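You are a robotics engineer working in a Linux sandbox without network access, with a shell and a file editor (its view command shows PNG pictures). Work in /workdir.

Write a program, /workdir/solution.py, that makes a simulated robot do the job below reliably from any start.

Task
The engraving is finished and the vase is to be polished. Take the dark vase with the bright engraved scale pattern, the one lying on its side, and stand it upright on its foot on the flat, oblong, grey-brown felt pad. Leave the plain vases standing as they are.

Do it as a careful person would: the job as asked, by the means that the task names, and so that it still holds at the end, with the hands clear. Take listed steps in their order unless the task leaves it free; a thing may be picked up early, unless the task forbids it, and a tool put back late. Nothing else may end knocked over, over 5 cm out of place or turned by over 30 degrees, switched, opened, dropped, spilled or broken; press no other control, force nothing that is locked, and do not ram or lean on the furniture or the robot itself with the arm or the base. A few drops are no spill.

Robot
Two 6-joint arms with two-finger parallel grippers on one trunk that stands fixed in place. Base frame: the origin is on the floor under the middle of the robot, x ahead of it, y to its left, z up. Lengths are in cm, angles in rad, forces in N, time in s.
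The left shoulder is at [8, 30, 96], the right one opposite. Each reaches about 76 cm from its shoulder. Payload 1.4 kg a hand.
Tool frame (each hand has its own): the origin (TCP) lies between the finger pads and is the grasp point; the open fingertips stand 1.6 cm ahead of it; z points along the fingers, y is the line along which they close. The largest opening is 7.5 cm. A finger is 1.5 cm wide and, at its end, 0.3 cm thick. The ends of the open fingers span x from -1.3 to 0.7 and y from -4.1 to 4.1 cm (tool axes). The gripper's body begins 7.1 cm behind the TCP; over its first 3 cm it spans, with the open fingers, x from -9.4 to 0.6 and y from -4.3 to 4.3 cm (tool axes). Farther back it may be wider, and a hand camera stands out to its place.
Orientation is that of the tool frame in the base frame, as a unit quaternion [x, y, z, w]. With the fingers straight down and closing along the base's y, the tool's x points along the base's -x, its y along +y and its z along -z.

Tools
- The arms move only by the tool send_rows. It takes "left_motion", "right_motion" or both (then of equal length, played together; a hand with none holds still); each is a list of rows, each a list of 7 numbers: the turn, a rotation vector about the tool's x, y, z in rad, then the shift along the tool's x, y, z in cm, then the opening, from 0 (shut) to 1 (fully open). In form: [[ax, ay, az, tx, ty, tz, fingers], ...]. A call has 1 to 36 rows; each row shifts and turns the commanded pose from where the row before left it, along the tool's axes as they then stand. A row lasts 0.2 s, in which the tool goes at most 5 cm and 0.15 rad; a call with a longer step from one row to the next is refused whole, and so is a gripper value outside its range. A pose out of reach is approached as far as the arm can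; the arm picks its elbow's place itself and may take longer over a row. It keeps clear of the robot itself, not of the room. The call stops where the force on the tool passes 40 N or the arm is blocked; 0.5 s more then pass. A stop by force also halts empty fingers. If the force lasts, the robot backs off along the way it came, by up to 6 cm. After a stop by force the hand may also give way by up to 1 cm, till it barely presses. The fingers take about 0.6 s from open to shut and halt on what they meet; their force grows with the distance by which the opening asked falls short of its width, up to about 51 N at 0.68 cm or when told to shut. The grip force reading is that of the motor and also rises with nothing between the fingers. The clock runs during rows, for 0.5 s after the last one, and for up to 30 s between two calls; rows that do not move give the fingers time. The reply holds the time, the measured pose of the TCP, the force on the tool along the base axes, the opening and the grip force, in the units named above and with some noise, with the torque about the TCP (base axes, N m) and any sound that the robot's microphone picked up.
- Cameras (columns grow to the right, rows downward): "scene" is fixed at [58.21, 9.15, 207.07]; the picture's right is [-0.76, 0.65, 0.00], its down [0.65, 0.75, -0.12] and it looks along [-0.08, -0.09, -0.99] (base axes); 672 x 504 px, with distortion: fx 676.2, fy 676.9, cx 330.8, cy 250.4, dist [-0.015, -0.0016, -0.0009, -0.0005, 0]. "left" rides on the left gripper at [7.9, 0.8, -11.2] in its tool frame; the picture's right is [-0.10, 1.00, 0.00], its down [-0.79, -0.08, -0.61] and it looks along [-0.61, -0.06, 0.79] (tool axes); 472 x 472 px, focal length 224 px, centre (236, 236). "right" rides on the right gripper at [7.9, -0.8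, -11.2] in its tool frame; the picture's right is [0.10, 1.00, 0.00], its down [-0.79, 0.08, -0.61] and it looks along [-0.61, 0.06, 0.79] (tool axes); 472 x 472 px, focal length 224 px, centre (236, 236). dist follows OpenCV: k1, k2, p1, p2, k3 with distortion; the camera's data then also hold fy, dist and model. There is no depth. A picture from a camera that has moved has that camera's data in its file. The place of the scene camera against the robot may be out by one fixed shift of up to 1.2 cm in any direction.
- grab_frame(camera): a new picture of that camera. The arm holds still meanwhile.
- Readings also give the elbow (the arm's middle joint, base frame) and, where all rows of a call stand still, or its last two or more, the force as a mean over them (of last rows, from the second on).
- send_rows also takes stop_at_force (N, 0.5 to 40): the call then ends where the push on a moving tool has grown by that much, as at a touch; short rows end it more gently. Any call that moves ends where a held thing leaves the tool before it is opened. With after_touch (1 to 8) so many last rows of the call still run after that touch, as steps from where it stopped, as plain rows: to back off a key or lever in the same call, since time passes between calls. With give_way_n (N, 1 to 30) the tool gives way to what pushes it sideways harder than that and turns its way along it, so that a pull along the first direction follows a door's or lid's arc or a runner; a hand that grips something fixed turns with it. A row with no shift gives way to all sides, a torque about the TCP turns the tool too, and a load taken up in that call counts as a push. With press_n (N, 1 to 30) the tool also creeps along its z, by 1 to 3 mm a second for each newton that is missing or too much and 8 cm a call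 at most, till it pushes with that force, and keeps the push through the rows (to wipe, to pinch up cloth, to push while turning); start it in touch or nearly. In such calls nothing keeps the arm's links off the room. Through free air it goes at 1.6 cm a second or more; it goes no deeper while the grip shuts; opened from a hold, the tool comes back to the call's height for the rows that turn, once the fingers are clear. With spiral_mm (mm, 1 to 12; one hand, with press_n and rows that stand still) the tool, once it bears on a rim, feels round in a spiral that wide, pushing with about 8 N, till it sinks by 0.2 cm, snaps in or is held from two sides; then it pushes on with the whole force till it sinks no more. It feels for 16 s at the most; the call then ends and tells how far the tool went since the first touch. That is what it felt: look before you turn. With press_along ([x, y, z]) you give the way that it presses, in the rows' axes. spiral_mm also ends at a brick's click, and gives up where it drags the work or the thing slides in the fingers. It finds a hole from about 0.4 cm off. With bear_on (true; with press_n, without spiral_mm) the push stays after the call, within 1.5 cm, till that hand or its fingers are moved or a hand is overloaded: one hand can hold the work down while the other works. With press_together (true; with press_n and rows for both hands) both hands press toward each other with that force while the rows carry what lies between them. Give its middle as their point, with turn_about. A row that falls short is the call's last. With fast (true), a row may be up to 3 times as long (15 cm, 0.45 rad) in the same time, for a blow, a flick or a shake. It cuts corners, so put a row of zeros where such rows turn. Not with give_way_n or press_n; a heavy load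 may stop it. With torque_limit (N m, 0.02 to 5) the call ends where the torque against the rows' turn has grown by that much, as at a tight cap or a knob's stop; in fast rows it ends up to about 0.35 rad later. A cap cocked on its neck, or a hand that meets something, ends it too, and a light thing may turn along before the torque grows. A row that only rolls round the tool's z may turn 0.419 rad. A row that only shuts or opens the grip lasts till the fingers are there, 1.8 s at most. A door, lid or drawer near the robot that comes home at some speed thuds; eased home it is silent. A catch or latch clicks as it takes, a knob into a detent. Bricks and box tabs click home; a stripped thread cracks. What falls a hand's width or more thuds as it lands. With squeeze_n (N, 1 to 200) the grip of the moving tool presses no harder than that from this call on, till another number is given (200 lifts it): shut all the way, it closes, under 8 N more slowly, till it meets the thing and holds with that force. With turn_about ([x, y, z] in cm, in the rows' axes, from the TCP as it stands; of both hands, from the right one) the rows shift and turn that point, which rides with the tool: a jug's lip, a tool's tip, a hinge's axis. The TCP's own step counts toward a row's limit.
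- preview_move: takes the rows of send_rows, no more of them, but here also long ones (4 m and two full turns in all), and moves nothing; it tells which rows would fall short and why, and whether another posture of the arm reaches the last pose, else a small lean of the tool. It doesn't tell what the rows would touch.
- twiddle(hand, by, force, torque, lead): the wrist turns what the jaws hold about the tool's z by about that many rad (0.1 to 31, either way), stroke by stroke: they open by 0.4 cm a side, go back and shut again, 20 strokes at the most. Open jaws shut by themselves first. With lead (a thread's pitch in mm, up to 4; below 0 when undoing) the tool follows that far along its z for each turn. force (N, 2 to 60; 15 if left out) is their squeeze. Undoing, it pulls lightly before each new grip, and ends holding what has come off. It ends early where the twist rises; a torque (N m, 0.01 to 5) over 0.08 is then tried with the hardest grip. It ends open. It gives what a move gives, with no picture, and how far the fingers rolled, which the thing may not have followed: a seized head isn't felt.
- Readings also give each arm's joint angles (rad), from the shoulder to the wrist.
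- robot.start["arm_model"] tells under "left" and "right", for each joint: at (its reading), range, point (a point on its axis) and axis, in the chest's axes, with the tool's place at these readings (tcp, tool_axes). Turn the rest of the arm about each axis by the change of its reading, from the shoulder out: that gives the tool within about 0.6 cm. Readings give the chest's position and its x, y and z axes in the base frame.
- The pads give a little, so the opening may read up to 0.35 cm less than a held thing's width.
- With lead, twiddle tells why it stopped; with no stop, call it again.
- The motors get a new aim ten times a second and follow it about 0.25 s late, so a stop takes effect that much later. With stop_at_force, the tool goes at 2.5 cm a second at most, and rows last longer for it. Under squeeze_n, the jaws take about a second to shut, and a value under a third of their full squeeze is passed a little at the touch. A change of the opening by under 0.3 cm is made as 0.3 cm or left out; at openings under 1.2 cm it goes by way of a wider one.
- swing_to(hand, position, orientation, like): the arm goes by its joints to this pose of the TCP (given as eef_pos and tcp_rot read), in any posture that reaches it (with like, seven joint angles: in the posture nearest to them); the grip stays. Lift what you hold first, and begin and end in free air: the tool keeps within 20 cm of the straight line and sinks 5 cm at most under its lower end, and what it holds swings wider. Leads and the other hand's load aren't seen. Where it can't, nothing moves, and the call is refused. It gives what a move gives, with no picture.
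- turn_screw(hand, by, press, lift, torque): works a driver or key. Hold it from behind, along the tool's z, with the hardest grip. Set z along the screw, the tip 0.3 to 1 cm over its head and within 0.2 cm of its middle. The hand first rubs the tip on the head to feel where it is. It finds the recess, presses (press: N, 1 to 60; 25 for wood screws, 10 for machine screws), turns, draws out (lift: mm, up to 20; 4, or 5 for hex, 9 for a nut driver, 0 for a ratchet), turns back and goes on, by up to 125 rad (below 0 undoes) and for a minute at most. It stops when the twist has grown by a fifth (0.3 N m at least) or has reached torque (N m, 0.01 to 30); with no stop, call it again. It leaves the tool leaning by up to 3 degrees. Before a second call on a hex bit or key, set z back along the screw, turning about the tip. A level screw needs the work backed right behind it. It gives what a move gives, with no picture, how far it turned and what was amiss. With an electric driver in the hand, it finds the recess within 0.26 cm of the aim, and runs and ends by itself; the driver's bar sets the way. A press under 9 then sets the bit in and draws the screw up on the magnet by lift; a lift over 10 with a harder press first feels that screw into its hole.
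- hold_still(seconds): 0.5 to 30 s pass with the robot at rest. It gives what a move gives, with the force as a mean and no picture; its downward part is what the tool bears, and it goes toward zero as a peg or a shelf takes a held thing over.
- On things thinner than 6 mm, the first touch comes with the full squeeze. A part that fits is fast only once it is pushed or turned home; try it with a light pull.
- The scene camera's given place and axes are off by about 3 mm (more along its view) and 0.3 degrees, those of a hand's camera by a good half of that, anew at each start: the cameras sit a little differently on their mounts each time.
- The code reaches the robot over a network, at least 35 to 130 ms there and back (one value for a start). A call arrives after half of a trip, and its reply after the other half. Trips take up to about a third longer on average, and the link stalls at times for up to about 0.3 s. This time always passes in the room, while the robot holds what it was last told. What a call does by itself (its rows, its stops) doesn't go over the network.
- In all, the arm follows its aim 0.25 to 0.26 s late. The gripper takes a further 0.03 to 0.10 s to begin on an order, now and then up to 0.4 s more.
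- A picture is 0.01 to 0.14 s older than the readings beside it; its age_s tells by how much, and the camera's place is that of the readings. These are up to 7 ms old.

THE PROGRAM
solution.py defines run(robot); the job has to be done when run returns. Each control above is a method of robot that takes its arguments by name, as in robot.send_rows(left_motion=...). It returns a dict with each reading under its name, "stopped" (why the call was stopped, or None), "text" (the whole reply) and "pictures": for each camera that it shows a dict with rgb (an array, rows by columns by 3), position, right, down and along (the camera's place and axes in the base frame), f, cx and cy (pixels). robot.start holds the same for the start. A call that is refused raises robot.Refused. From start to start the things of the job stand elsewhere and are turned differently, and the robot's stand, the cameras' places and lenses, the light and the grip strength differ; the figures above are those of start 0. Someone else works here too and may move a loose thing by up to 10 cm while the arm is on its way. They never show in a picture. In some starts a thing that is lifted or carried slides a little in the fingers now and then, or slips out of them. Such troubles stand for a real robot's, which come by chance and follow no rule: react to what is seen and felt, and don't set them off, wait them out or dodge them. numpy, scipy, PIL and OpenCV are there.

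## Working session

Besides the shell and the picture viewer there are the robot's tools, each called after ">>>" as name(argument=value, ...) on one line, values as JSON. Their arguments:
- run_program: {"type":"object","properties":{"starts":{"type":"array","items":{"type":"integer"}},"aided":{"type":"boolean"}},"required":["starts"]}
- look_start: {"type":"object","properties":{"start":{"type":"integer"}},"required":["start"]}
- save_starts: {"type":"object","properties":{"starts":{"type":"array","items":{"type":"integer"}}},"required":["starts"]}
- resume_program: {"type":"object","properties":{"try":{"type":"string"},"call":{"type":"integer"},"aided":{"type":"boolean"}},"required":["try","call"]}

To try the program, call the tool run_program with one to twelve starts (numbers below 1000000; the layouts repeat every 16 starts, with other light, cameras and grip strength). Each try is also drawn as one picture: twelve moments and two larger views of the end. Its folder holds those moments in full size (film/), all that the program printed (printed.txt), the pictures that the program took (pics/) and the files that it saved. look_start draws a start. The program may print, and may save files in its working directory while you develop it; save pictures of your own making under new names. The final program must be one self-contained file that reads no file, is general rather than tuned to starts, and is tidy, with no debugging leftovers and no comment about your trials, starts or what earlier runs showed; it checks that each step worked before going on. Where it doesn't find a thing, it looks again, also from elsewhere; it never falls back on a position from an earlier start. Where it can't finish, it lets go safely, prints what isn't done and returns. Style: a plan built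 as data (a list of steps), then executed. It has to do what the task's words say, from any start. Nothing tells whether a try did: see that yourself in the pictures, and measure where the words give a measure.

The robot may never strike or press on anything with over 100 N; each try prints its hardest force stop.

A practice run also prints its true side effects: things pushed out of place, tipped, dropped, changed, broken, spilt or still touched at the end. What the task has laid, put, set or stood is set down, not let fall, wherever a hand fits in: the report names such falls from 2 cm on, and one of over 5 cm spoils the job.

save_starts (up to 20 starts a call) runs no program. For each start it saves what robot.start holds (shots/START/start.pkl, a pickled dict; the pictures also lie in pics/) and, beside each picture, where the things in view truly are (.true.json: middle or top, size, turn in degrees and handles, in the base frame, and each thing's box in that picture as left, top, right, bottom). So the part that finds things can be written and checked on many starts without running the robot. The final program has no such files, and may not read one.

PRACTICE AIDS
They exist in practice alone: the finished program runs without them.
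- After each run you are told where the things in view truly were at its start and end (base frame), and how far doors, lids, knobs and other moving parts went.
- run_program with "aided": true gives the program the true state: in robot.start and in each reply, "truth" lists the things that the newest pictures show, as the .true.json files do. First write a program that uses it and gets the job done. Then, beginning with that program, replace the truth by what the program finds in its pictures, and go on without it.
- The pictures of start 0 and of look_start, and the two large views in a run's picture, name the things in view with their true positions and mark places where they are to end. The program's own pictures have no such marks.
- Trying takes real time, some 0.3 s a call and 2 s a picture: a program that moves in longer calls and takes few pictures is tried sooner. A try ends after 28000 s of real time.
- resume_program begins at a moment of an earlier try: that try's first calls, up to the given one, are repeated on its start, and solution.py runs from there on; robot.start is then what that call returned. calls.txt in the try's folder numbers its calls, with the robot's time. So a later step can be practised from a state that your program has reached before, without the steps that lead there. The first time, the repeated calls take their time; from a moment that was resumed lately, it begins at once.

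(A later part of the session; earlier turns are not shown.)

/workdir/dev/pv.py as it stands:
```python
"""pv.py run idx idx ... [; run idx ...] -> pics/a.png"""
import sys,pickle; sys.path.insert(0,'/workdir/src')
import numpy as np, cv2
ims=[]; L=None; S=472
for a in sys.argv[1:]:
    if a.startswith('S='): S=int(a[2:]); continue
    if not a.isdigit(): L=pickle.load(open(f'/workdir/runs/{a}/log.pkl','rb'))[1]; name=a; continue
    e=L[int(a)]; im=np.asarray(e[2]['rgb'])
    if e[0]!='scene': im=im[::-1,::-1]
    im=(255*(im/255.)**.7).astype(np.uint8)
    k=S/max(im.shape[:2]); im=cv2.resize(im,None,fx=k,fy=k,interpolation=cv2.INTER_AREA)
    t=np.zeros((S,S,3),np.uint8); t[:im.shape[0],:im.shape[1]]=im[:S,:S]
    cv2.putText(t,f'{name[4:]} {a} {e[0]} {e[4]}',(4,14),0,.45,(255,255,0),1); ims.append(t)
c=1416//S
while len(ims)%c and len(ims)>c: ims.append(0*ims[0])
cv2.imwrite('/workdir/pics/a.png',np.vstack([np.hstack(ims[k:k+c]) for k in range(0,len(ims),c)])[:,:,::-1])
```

```bash
cd /workdir; python dev/summ.py '019_*' | cut -c1-330; for s in 45; do echo "--------- $s"; sed -n '/== grip/,$p' runs/019_start$s/debug.txt | grep -v 'spot\|r 25.0\|fit \|mouth\|dest\|pad 0' | awk '/== face/{skip=1} /== carry/{skip=1; print} /== grip/{skip=0} /== set_down/{skip=0} !skip' | cut -c1-165; done
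```

```text
019_start8 OK grips 2 off 0.4 z 3.4-4.1 tilt 1 min fit 1.39 pad 0.10 mouth 0.70 none 0 cpu 44.3 t 160.9 
019_start16 OK grips 2 off 0.4 z 4.0-4.3 tilt 2 min fit 1.28 pad 0.46 mouth 0.00 none 0 cpu 52.8 t 165.2 
019_start36 OK grips 2 off 0.9 z 3.6-4.2 tilt 3 min fit 1.01 pad 0.48 mouth 0.00 none 0 cpu 52.3 t 164.9 
019_start37 OK grips 2 off 1.4 z 4.0-4.5 tilt 3 min fit 1.38 pad 0.18 mouth 0.75 none 0 cpu 34.1 t 137.3 slid 28.6>31.3 @lift
019_start38 OK grips 3 off 1.7 z 3.8-4.9 tilt 5 min fit 1.10 pad 0.46 mouth 0.54 none 0 cpu 69.3 t 241.7 
019_start45 OK grips 3 off 1.4 z 1.8-4.4 tilt 13 min fit 1.25 pad 0.20 mouth 0.77 none 1 cpu 80.1 t 286.2 !! send_rows stopped in row 9 (right hand): the held thing left the tool; the commanded pose is now the measured one ['stopped in row 9 (right hand): ; >>> Could not lift the vase: the right arm was stopped (stopped in row 9
019_start1015 OK grips 2 off 1.5 z 1.8-4.4 tilt 3 min fit 1.22 pad 0.49 mouth 0.00 none 0 cpu 52.7 t 173.3 
019_start5129 OK grips 3 off 0.9 z 4.2-4.8 tilt 4 min fit 1.11 pad 0.36 mouth 0.72 none 0 cpu 56.8 t 235.4 slid 28.9>35.8 @lift; >>> Could not lift the vase: it has slipped and needs a new grip.; slid 28.8>29.7 @lift
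--------- 45
== grip
    fingers 0.00 5.27 [ 58.09  18.08 103.99]
      pic 9 right TRUE [58.7, 18.1, 92.3] tilt 0 z 72.1 pad [65.1, -14.8, 73.1]
      held h 29.06 neck [ 0.02 -0.08 -0.41] axis [-0.15 -3.45]
      pic 10 scene TRUE [58.7, 18.1, 92.3] tilt 0 z 72.1 pad [65.1, -14.8, 73.1]
== lift
    t33.5 r to [ 58.09  18.08 103.99] r 70.9 err [ 0.02 -0.03  0.64] rot [ 0.1 -0.8 -0.2] strain [-3 18 -5  1 -6  1] load 7.7 borne 7.6 w 5.27 elb 1.14/1.14
      !! send_rows stopped in row 9 (right hand): the held thing left the tool; the commanded pose is now the measured one ['stopped in row 9 (right hand): the held 
>>> Could not lift the vase: the right arm was stopped (stopped in row 9 (right hand): the held thing left the tool; the commanded pose is now the measured one).
== let_go
    fingers 0.07 0.61 [ 57.96  17.82 114.27]
    fingers 1.00 7.51 [ 57.98  17.81 114.58]
== withdraw
    t44.1 r to [ 52.18  12.52 114.04] r 62.8 err [ 0.06  0.08 -0.54] rot [-0.1  0.1  0. ] strain [ -3 -19  -2  35  -2   2] load 0.0 borne -1.1 w 7.51 elb 1.50/1.50
    t49.3 r to [ 43.41   4.47 114.  ] r 50.9 err [-0.43 -0.35 -0.37] rot [ 0.1  0.1 -0.1] strain [  1   9 -53  53   0  -4] load 0.0 borne -1.4 w 7.51 elb 1.32/1.32
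== survey
      pic 11 left TRUE [62.0, 20.8, 92.7] tilt 6 z 71.8 pad [65.1, -14.8, 73.1]
      pic 12 right TRUE [62.0, 20.8, 92.7] tilt 6 z 71.8 pad [65.1, -14.8, 73.1]
      pic 13 scene TRUE [62.0, 20.8, 92.7] tilt 6 z 71.8 pad [65.1, -14.8, 73.1]
== grip
    fingers 0.00 4.93 [ 63.    21.65 101.92]
      pic 20 left TRUE [62.0, 20.7, 92.7] tilt 6 z 71.8 pad [65.1, -14.8, 73.1]
      held h 28.47 neck [-0.   -0.09 -0.01] axis [-0.42  4.07]
      pic 21 scene TRUE [62.0, 20.7, 92.7] tilt 6 z 71.8 pad [65.1, -14.8, 73.1]
== lift
    t81.5 l to [ 63.    21.65 101.92] r 57.6 err [ 0.08 -0.06  0.38] rot [ 0.3 -0.6  0.1] strain [-2 13 -4 -3  6 -1] load 7.7 borne 7.8 w 4.90 elb 1.98/1.98
    t84.0 l to [ 62.86  21.65 106.52] r 57.5 err [0.1  0.08 0.03] rot [-0.1 -0.4 -0.1] strain [  0 -15  -8  20   4   2] load 8.7 borne 8.2 w 4.90 elb 1.92/1.92
      pic 22 left TRUE [62.6, 20.8, 96.7] tilt 4 z 76.1 pad [65.1, -14.8, 73.1]
      held h 28.46 neck [-0.   -0.06 -0.08] axis [-0.33  0.62]
    t87.4 l to [ 64.81  21.34 106.51] r 59.4 err [-0.09 -0.09  0.48] rot [ 0.4 -0.5  0. ] strain [ 3 16 -8 24  2 -4] load 8.7 borne 7.8 w 4.90 elb 1.78/1.78
    t88.6 l to [ 64.81  21.34 106.51] r 59.4 err [-0.06 -0.    0.31] rot [ 0.1 -0.4  0.2] strain [ 0 21 -9 27  4 -1] load 8.7 borne 7.7 w 4.90 elb 1.78/1.78
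      pic 23 left TRUE [63.8, 20.6, 97.1] tilt 5 z 76.3 pad [65.1, -14.8, 73.1]
      held h 28.41 neck [-0.   -0.06 -0.03] axis [-0.41  1.23]
== carry
== set_down
    t199.8 l to [ 65.32 -17.15 105.81] r 75.8 err [ 0.04 -0.07 -0.29] rot [-0.1 -0.2 -0.1] strain [ 2 -9 18  8  2 -2] load 8.7 borne 8.2 w 4.79 elb 0.64/0.63
    t201.4 l to [ 65.32 -17.15 104.52] r 75.8 err [0.09 0.12 0.8 ] rot [ 0.2 -1.6  0. ] strain [ 0 -9 17 16 -2 -4] load 8.7 borne 8.0 w 4.79 elb 0.69/0.68
    t202.9 l to [ 65.32 -17.15 104.33] r 75.8 err [-0.02 -0.05  0.88] rot [ 0.2 -1.5  0.2] strain [ 2 14 22 37  3 -1] load 8.7 borne 7.0 w 4.79 elb 0.68/0.69
    t205.7 l to [ 65.32 -17.14 105.22] r 75.8 err [ 0.03 -0.13 -0.72] rot [ 0.5  0.8 -0.1] strain [-1 -1  0  2  9  3] load 0.0 borne -0.0 w 4.79 elb 0.62/0.62
== let_go
    fingers 0.71 5.3 [ 65.2  -17.42 104.47]
    fingers 1.00 7.51 [ 65.21 -17.39 104.69]
== withdraw
    t214.2 l to [ 59.03 -12.36 104.97] r 67.9 err [ 0.11 -0.06 -0.19] rot [-0.1 -0.1  0.1] strain [ -3 -19  11  -3  -5  -3] load 0.0 borne 0.1 w 7.51 elb 1.32/1.32
    t219.5 l to [ 49.76  -4.93 114.  ] r 56.0 err [-0.04  0.1  -0.01] rot [ 0.2  0.1 -0. ] strain [ 5  8 -8  8  9 -4] load 0.0 borne -0.3 w 7.51 elb 0.96/0.95
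== survey
      pic 63 left TRUE [63.8, -17.6, 94.2] tilt 3 z 73.6 pad [65.1, -14.8, 73.1]
      pic 64 right TRUE [63.8, -17.6, 94.2] tilt 3 z 73.6 pad [65.1, -14.8, 73.1]
      pic 65 scene TRUE [63.8, -17.6, 94.2] tilt 3 z 73.6 pad [65.1, -14.8, 73.1]
== grip
    fingers 0.00 4.9 [ 63.62 -17.85 105.05]
      pic 72 right TRUE [63.8, -17.6, 94.2] tilt 3 z 73.6 pad [65.1, -14.8, 73.1]
      held h 28.69 neck [-0.   -0.07 -0.26] axis [0.07 0.1 ]
      pic 73 scene TRUE [63.8, -17.6, 94.2] tilt 3 z 73.6 pad [65.1, -14.8, 73.1]
== lift
    t253.4 r to [ 63.62 -17.85 105.05] r 58.9 err [0.03 0.01 0.57] rot [-0.  -0.8  0.1] strain [-3 16 -5  1 -4  3] load 7.7 borne 7.6 w 4.90 elb 1.86/1.86
    t255.2 r to [ 63.5  -17.83 107.76] r 58.8 err [ 0.01  0.19 -0.01] rot [-0.2 -0.5 -0. ] strain [ -1 -12 -13  28   0  -4] load 8.7 borne 8.0 w 4.90 elb 1.83/1.83
      pic 74 right TRUE [64.0, -17.6, 96.2] tilt 2 z 75.8 pad [65.1, -14.8, 73.1]
      held h 28.69 neck [ 0.   -0.08 -0.28] axis [ 0.1  -0.46]
== carry
== set_down
    t262.9 r to [ 63.71 -15.18 106.63] r 59.6 err [0.05 0.03 0.39] rot [ 0.1 -0.3  0.1] strain [ 5 23 12  4  7 -6] load 8.7 borne 8.2 w 4.90 elb 1.80/1.80
    t264.4 r to [ 63.71 -15.18 106.02] r 59.6 err [ 0.11 -0.08  0.14] rot [ 0.2 -0.7 -0.3] strain [ 0 19 10  8 -4 -1] load 8.7 borne 8.1 w 4.90 elb 1.82/1.82
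    t266.0 r to [ 63.71 -15.18 105.16] r 59.6 err [0.08 0.15 0.58] rot [-0.2 -1.   0.1] strain [ 2 20 16  2 -2  2] load 8.7 borne 8.3 w 4.90 elb 1.83/1.83
    t267.6 r to [ 63.71 -15.18 104.74] r 59.6 err [ 0.13 -0.11  0.86] rot [ 0.1 -1.9  0.2] strain [-1 22 16 22  4 -7] load 8.7 borne 7.5 w 4.90 elb 1.85/1.84
    t269.1 r to [ 63.71 -15.18 104.61] r 59.6 err [0.05 0.1  0.92] rot [-0.2 -1.8  0.1] strain [ 2 26 17 50  1 -9] load 8.7 borne 6.5 w 4.90 elb 1.85/1.85
    t271.9 r to [ 63.71 -15.18 105.53] r 59.6 err [ 0.25 -0.08 -0.24] rot [ 0. -1.  0.] strain [  0 -27 -14  50   2  -5] load 0.0 borne -1.4 w 4.90 elb 1.82/1.82
== let_go
    fingers 0.72 5.41 [ 63.97 -15.24 105.17]
    fingers 1.00 7.51 [ 63.97 -15.25 105.18]
== withdraw
    t279.4 r to [ 56.22 -17.23 106.11] r 51.8 err [-0.08 -0.02 -0.17] rot [0.1 0.3 0. ] strain [ -3 -11   5   6  -5  -4] load 0.0 borne -0.2 w 7.51 elb 2.07/2.07
    t284.1 r to [ 44.51 -20.21 114.  ] r 39.7 err [-0.21 -0.05 -0.07] rot [-0.1 -0.1  0. ] strain [  4  -2 -20  14   5  -4] load 0.0 borne -0.2 w 7.51 elb 1.72/1.72
== survey
      pic 77 left TRUE [63.8, -15.2, 94.2] tilt 0 z 74.0 pad [65.1, -14.8, 73.1]
      pic 78 right TRUE [63.8, -15.2, 94.2] tilt 0 z 74.0 pad [65.1, -14.8, 73.1]
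      pic 79 scene TRUE [63.8, -15.2, 94.2] tilt 0 z 74.0 pad [65.1, -14.8, 73.1]
>>> The engraved vase stands upright on the felt pad.
cpu 80.1 t 286.2
```

```bash
cd /workdir; for s in 38 37; do echo "--------- $s"; grep -v 'r 25.0\|fit ' runs/019_start$s/debug.txt | awk '/== withdraw/{n++} n>=1' | awk '/== face/{skip=1} /== grip/{skip=0} !skip' | cut -c1-135; done
```

```text
--------- 38
== withdraw
    t96.1 r to [ 58.33 -17.64 103.03] r 53.8 err [-0.05  0.06 -0.04] rot [-0.1 -0.1 -0. ] strain [ -3 -13   5  15  -4   2] load 0.0 bor
    t102.1 r to [ 46.61 -20.36 114.  ] r 41.7 err [-0.13  0.1  -0.46] rot [ 0.   0.7 -0.2] strain [ -2  11 -18  14  -1  -3] load 0.0 bo
== survey
      pic 28 left TRUE [65.9, -16.4, 94.2] tilt 0 z 73.9 pad [65.1, -14.8, 73.1]
      pic 29 right TRUE [65.9, -16.4, 94.2] tilt 0 z 73.9 pad [65.1, -14.8, 73.1]
      pic 30 scene TRUE [65.9, -16.4, 94.2] tilt 0 z 73.9 pad [65.1, -14.8, 73.1]
      pad 0.63 [ 65.86 -13.88  74.  ]
      spot [ 66.13 -18.07  72.1 ]
      spot [ 66.51 -16.96  74.  ]
== grip
    fingers 0.00 4.96 [ 66.51 -16.19 103.08]
      pic 37 right TRUE [65.9, -16.4, 94.2] tilt 0 z 73.9 pad [65.1, -14.8, 73.1]
      held h 28.50 neck [ 0.    0.26 -0.05] axis [0.14 0.51]
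      pic 38 scene TRUE [65.9, -16.4, 94.2] tilt 0 z 73.9 pad [65.1, -14.8, 73.1]
      pad 0.61 [ 65.86 -13.88  74.  ]
      spot [ 66.51 -16.94  74.  ]
== lift
    t139.1 r to [ 66.51 -16.19 103.08] r 62.1 err [0.06 0.   0.44] rot [-0.  -0.9  0.2] strain [ 2 13 -8  5  3  0] load 7.7 borne 7.5 w
    t140.9 r to [ 66.45 -16.1  105.78] r 62.0 err [ 0.1   0.14 -0.14] rot [-0.  -0.1  0.1] strain [  1 -18  -6  17  -6  -6] load 8.7 bo
      pic 39 right TRUE [66.0, -16.2, 96.2] tilt 0 z 75.9 pad [65.1, -14.8, 73.1]
      held h 28.47 neck [0.   0.26 0.01] axis [0.33 1.24]
== carry
      dest [ 65.9  -14.28  74.  ] offset [0.12 0.02] foot [ 66.51 -16.94  74.  ]
    t144.3 r to [ 65.81 -13.55 105.75] r 62.0 err [-0.    0.11  0.38] rot [-0.2 -0.4  0.1] strain [  2 -15  12  -1  -3   1] load 8.7 bo
      pic 40 right TRUE [65.4, -13.7, 96.7] tilt 1 z 76.3 pad [65.1, -14.8, 73.1]
      held h 28.41 neck [0.   0.26 0.05] axis [0.11 1.47]
      pic 41 scene TRUE [65.4, -13.7, 96.7] tilt 1 z 76.4 pad [65.1, -14.8, 73.1]
      pad 0.59 [ 65.9  -14.28  74.  ]
      spot [ 66.43 -13.75  77.14]
      dest [ 65.9  -14.28  74.  ] offset [-0.36  0.01] foot [ 66.43 -13.75  77.14]
== set_down
    t148.3 r to [ 65.88 -13.28 105.13] r 62.2 err [-0.04 -0.07  0.94] rot [-0.1 -1.3  0.2] strain [ 5 20 13  2  7 -8] load 8.7 borne 8.
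    t150.0 r to [ 65.88 -13.28 105.08] r 62.2 err [-0.06  0.05  0.14] rot [ 0.1 -0.2 -0.1] strain [ 3 23 11 12  3 -6] load 8.7 borne 8.
    t151.6 r to [ 65.88 -13.28 104.22] r 62.2 err [ 0.11 -0.01  0.05] rot [-0.2 -0.3  0.1] strain [-1 19 15 -3  1  0] load 8.7 borne 8.
    t153.3 r to [ 65.88 -13.28 103.27] r 62.2 err [-0.07  0.12  0.3 ] rot [-0.2 -0.6 -0. ] strain [ 2 22 12  0  6 -4] load 8.7 borne 8.
    t154.9 r to [ 65.88 -13.28 102.57] r 62.2 err [ 0.05 -0.1   0.97] rot [ 0.1 -1.7 -0. ] strain [-1 29 12 15  6 -2] load 8.7 borne 7.
    t156.6 r to [ 65.88 -13.28 102.55] r 62.2 err [0.03 0.06 0.94] rot [ 0.1 -1.9  0.1] strain [ 1 33  9 46  2 -5] load 8.7 borne 6.7 w
    t159.4 r to [ 65.88 -13.28 103.51] r 62.2 err [ 0.22 -0.14 -0.31] rot [ 0.2 -0.9  0.2] strain [  0 -28 -13  47  -4  -8] load 0.0 bo
== let_go
    fingers 0.72 5.36 [ 66.1  -13.38 103.14]
    fingers 1.00 7.47 [ 66.1  -13.34 103.12]
== withdraw
    t167.7 r to [ 58.41 -15.52 103.87] r 54.4 err [ 0.03 -0.06 -0.1 ] rot [-0.2  0.2 -0.1] strain [  0 -14   9   8   2  -2] load 0.0 bo
    t172.9 r to [ 46.87 -18.77 114.  ] r 42.4 err [-0.13 -0.03  0.15] rot [ 0.2 -0.3  0. ] strain [  1  -6 -12  12  -2  -5] load 0.0 bo
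== survey
      pic 42 left TRUE [65.5, -13.7, 94.2] tilt 0 z 73.9 pad [65.1, -14.8, 73.1]
      pic 43 right TRUE [65.5, -13.7, 94.2] tilt 0 z 73.9 pad [65.1, -14.8, 73.1]
      pic 44 scene TRUE [65.5, -13.7, 94.2] tilt 0 z 73.9 pad [65.1, -14.8, 73.1]
      pad 0.61 [ 65.93 -13.92  74.  ]
      spot [ 65.65 -15.29  72.1 ]
      spot [ 65.61 -16.14  74.  ]
== grip
    fingers 0.00 4.9 [ 66.12 -13.3  103.05]
      pic 51 right TRUE [65.5, -13.6, 94.2] tilt 1 z 73.9 pad [65.0, -14.8, 73.1]
      held h 28.39 neck [0.   0.22 0.05] axis [0.56 1.48]
      pic 52 scene TRUE [65.5, -13.6, 94.2] tilt 1 z 73.9 pad [65.0, -14.8, 73.1]
      pad 0.58 [ 65.9  -14.28  74.  ]
      spot [ 66.03 -14.22  74.  ]
== lift
    t210.2 r to [ 66.12 -13.3  103.05] r 62.4 err [0.12 0.08 0.45] rot [-0.1 -0.8  0.1] strain [-1 12 -1  7 -3 -2] load 7.7 borne 7.4 w
    t212.0 r to [ 66.05 -13.2  105.75] r 62.4 err [ 0.03 -0.05 -0.05] rot [-0.  -0.5  0.1] strain [  2 -15 -14  28  -3  -6] load 8.7 bo
      pic 53 right TRUE [65.6, -13.6, 96.3] tilt 1 z 76.0 pad [65.1, -14.8, 73.1]
      held h 28.41 neck [0.   0.23 0.02] axis [0.43 1.5 ]
== carry
      dest [ 65.9  -14.28  74.  ] offset [0.37 0.02] foot [ 66.03 -14.22  74.  ]
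== set_down
    t215.1 r to [ 66.27 -13.09 104.7 ] r 62.6 err [-0.07 -0.1   1.01] rot [-0.  -0.9  0.1] strain [ 5 24  0  6  6 -7] load 8.7 borne 8.
    t216.8 r to [ 66.27 -13.09 104.71] r 62.6 err [0.03 0.01 0.06] rot [ 0.  -0.3 -0.1] strain [ 5 22  8  2  5 -6] load 8.7 borne 8.4 w
    t218.4 r to [ 66.27 -13.09 103.77] r 62.6 err [0.12 0.03 0.16] rot [ 0.  -0.3  0.1] strain [ 2 19 15 -9 -4  1] load 8.7 borne 8.7 w
    t220.1 r to [ 66.27 -13.09 102.93] r 62.6 err [0.   0.07 0.58] rot [-0.1 -0.9 -0. ] strain [ 1 24 16  1 -3 -4] load 8.7 borne 8.3 w
    t221.7 r to [ 66.27 -13.09 102.51] r 62.6 err [ 0.23 -0.18  0.98] rot [ 0.3 -2.1  0.1] strain [ 0 24 21 23  1 -5] load 8.7 borne 7.
    t223.4 r to [ 66.27 -13.09 102.51] r 62.6 err [0.15 0.04 0.95] rot [-0.1 -2.1  0.1] strain [ 3 25 24 57 -4 -6] load 8.7 borne 6.2 w
    t226.3 r to [ 66.27 -13.09 103.48] r 62.6 err [ 0.15  0.11 -0.26] rot [-0.1 -0.7  0. ] strain [  2 -25 -11  39  -3  -5] load 0.0 bo
== let_go
    fingers 0.72 5.39 [ 66.42 -13.07 103.12]
    fingers 1.00 7.47 [ 66.42 -13.07 103.12]
== withdraw
    t234.3 r to [ 58.72 -15.25 103.99] r 54.7 err [-0.06  0.01 -0.22] rot [-0.   0.2 -0.1] strain [ -4 -13   3  13  -5  -3] load 0.0 bo
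    t239.4 r to [ 47.11 -18.48 114.  ] r 42.7 err [-0.15 -0.01  0.18] rot [0.1 0.2 0.1] strain [  0 -12   1   0  -1  -7] load 0.0 borne
== survey
      pic 54 left TRUE [65.9, -13.4, 94.2] tilt 1 z 73.9 pad [65.0, -14.8, 73.1]
      pic 55 right TRUE [65.9, -13.4, 94.2] tilt 1 z 73.9 pad [65.0, -14.8, 73.1]
      pic 56 scene TRUE [65.9, -13.4, 94.2] tilt 1 z 73.9 pad [65.0, -14.8, 73.1]
      pad 0.61 [ 65.93 -13.92  74.  ]
      spot [ 65.94 -15.09  72.1 ]
      spot [ 66.33 -14.07  74.  ]
>>> The engraved vase stands upright on the felt pad.
cpu 69.3 t 241.7
--------- 37
== withdraw
    t69.2 r to [ 57.16 -18.49 106.27] r 52.4 err [-0.05  0.   -0.06] rot [ 0.2 -0.2 -0.1] strain [ -5 -12   2  19  -9  -3] load 0.0 bor
    t74.3 r to [ 45.4  -21.12 114.  ] r 40.4 err [-0.3  -0.04 -0.08] rot [-0.1  0.  -0.1] strain [  1   0 -20  19   1  -3] load 0.0 bor
== survey
      pic 21 left TRUE [65.6, -16.6, 94.2] tilt 2 z 73.8 pad [65.1, -19.8, 73.1]
      pic 22 right TRUE [65.6, -16.6, 94.2] tilt 2 z 73.8 pad [65.1, -19.8, 73.1]
      pic 23 scene TRUE [65.6, -16.6, 94.2] tilt 2 z 73.8 pad [65.1, -19.8, 73.1]
      pad 0.35 [ 64.63 -19.34  74.  ]
      mouth 0.81 [ 64.87 -17.32  72.1 ] near [ 65.67 -16.92  72.1 ]
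      spot [ 64.87 -17.32  72.1 ]
      mouth 0.82 [ 64.67 -16.92  74.  ] near [ 64.87 -17.32  74.  ]
      spot [ 64.67 -16.92  74.  ]
== grip
    fingers 0.00 4.93 [ 65.53 -16.36 103.17]
      pic 30 right TRUE [65.6, -16.6, 94.2] tilt 2 z 73.8 pad [65.1, -19.8, 73.1]
      held h 28.73 neck [ 0.01  0.14 -0.33] axis [ 0.11 -1.48]
      pic 31 scene TRUE [65.6, -16.6, 94.2] tilt 2 z 73.8 pad [65.1, -19.8, 73.1]
      pad 0.32 [ 64.79 -19.2   74.  ]
      mouth 0.80 [ 64.58 -16.9   74.  ] near [ 65.18 -16.3   74.  ]
      spot [ 64.58 -16.9   74.  ]
== lift
    t105.9 r to [ 65.53 -16.36 103.17] r 61.1 err [0.05 0.   0.5 ] rot [ 0.1 -0.9 -0. ] strain [ 3 10 -2  3  2 -4] load 7.7 borne 7.5 w
    t107.6 r to [ 65.47 -16.39 105.88] r 61.0 err [ 0.08 -0.1  -0.26] rot [0.1 0.  0. ] strain [ -1 -18 -10  17  -4  -2] load 8.7 borne
      pic 32 right TRUE [65.6, -16.5, 96.1] tilt 2 z 75.6 pad [65.1, -19.8, 73.1]
      held h 28.72 neck [ 0.01  0.13 -0.34] axis [ 0.15 -1.33]
== carry
      dest [ 64.46 -19.66  74.  ] offset [0.72 0.01] foot [ 64.58 -16.9   74.  ]
    t110.5 r to [ 65.44 -19.16 105.87] r 60.4 err [0.19 0.06 0.2 ] rot [-0.1 -0.3 -0.1] strain [ -3 -23  16  -2   0   2] load 8.7 borne
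      pic 33 right TRUE [65.7, -18.9, 96.6] tilt 3 z 76.1 pad [65.1, -19.8, 73.1]
      held h 28.65 neck [ 0.01  0.12 -0.33] axis [ 0.22 -1.52]
      pic 34 scene TRUE [65.7, -18.9, 96.6] tilt 3 z 76.1 pad [65.1, -19.8, 73.1]
      pad 0.42 [ 64.79 -19.2   74.  ]
      mouth 0.81 [ 64.54 -19.06  76.97] near [ 64.94 -19.66  76.97]
      spot [ 64.54 -19.06  76.97]
      dest [ 64.46 -19.66  74.  ] offset [ 1. -0.] foot [ 64.54 -19.06  76.97]
== set_down
    t113.5 r to [ 65.91 -19.14 105.07] r 60.9 err [-0.2  -0.07  0.8 ] rot [ 0.1 -0.9 -0.1] strain [-4 17 10 -5  1  5] load 8.7 borne 8.
    t115.0 r to [ 65.91 -19.14 104.87] r 60.9 err [ 0.    0.01 -0.11] rot [-0.   0.1  0.2] strain [-3 16  1 -9 -4  1] load 8.7 borne 8.
    t116.6 r to [ 65.91 -19.14 103.76] r 60.9 err [ 0.04 -0.03  0.25] rot [ 0.1 -0.2  0.2] strain [ -2  18  12 -11  -1  -9] load 8.7 bo
    t118.1 r to [ 65.91 -19.14 103.01] r 60.9 err [0.03 0.14 0.7 ] rot [-0.1 -1.3 -0.2] strain [ 0 21 13  9 -5 -5] load 8.7 borne 8.0 w
    t119.7 r to [ 65.91 -19.14 102.71] r 60.9 err [0.11 0.   0.95] rot [-0.1 -1.7 -0.2] strain [-2 25 17 31 -3  6] load 8.7 borne 7.2 w
    t122.5 r to [ 65.91 -19.14 103.66] r 60.9 err [ 0.23  0.11 -0.34] rot [-0. -0. -0.] strain [ -1 -26  -1  18   3   4] load 0.0 borne
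== let_go
    fingers 0.72 5.42 [ 66.14 -18.99 103.18]
    fingers 1.00 7.51 [ 66.15 -19.   103.18]
== withdraw
    t130.3 r to [ 58.28 -20.45 104.16] r 53.2 err [ 0.09 -0.01 -0.15] rot [ 0.  -0.  -0.3] strain [ -3 -17   8  16  -4   1] load 0.0 bo
    t135.3 r to [ 46.56 -22.61 114.  ] r 41.2 err [-0.26 -0.1   0.25] rot [ 0.1 -0.3 -0.2] strain [  3  -7 -10  12   1  -1] load 0.0 bo
== survey
      pic 35 left TRUE [66.2, -19.0, 94.2] tilt 2 z 73.7 pad [65.0, -19.8, 73.1]
      pic 36 right TRUE [66.2, -19.0, 94.2] tilt 2 z 73.7 pad [65.0, -19.8, 73.1]
      pic 37 scene TRUE [66.2, -19.0, 94.2] tilt 2 z 73.7 pad [65.0, -19.8, 73.1]
      pad 0.44 [ 64.42 -19.26  74.  ]
      mouth 0.84 [ 65.32 -19.82  72.1 ] near [ 66.12 -19.42  72.1 ]
      spot [ 65.32 -19.82  72.1 ]
      mouth 0.86 [ 65.12 -19.42  74.  ] near [ 65.32 -19.82  74.  ]
      spot [ 65.12 -19.42  74.  ]
>>> The engraved vase stands upright on the felt pad.
cpu 34.1 t 137.3
```

```bash
cd /workdir; python dev/pv.py 019_start45 9 10 13 11 12 20; grep -n '' runs/019_start45/calls.txt | sed -n 20,34p; ls runs/019_start45/film
```

```text
20:20 29.5 s grab_frame
21:21 30.6 s grab_frame
22:22 33.5 s send_rows
23:23 36.3 s send_rows
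24:24 37.5 s send_rows
25:25 39.0 s send_rows
26:26 40.8 s send_rows
27:27 44.1 s send_rows
28:28 49.3 s send_rows
29:29 50.4 s swing_to
30:30 51.5 s swing_to
31:31 51.6 s grab_frame
32:32 51.6 s grab_frame
33:33 53.1 s grab_frame
34:34 55.1 s swing_to
00_0s.png
01_26s.png
02_49s.png
03_75s.png
04_93s.png
05_107s.png
06_131s.png
07_153s.png
08_179s.png
09_208s.png
10_251s.png
11_288s.png
```

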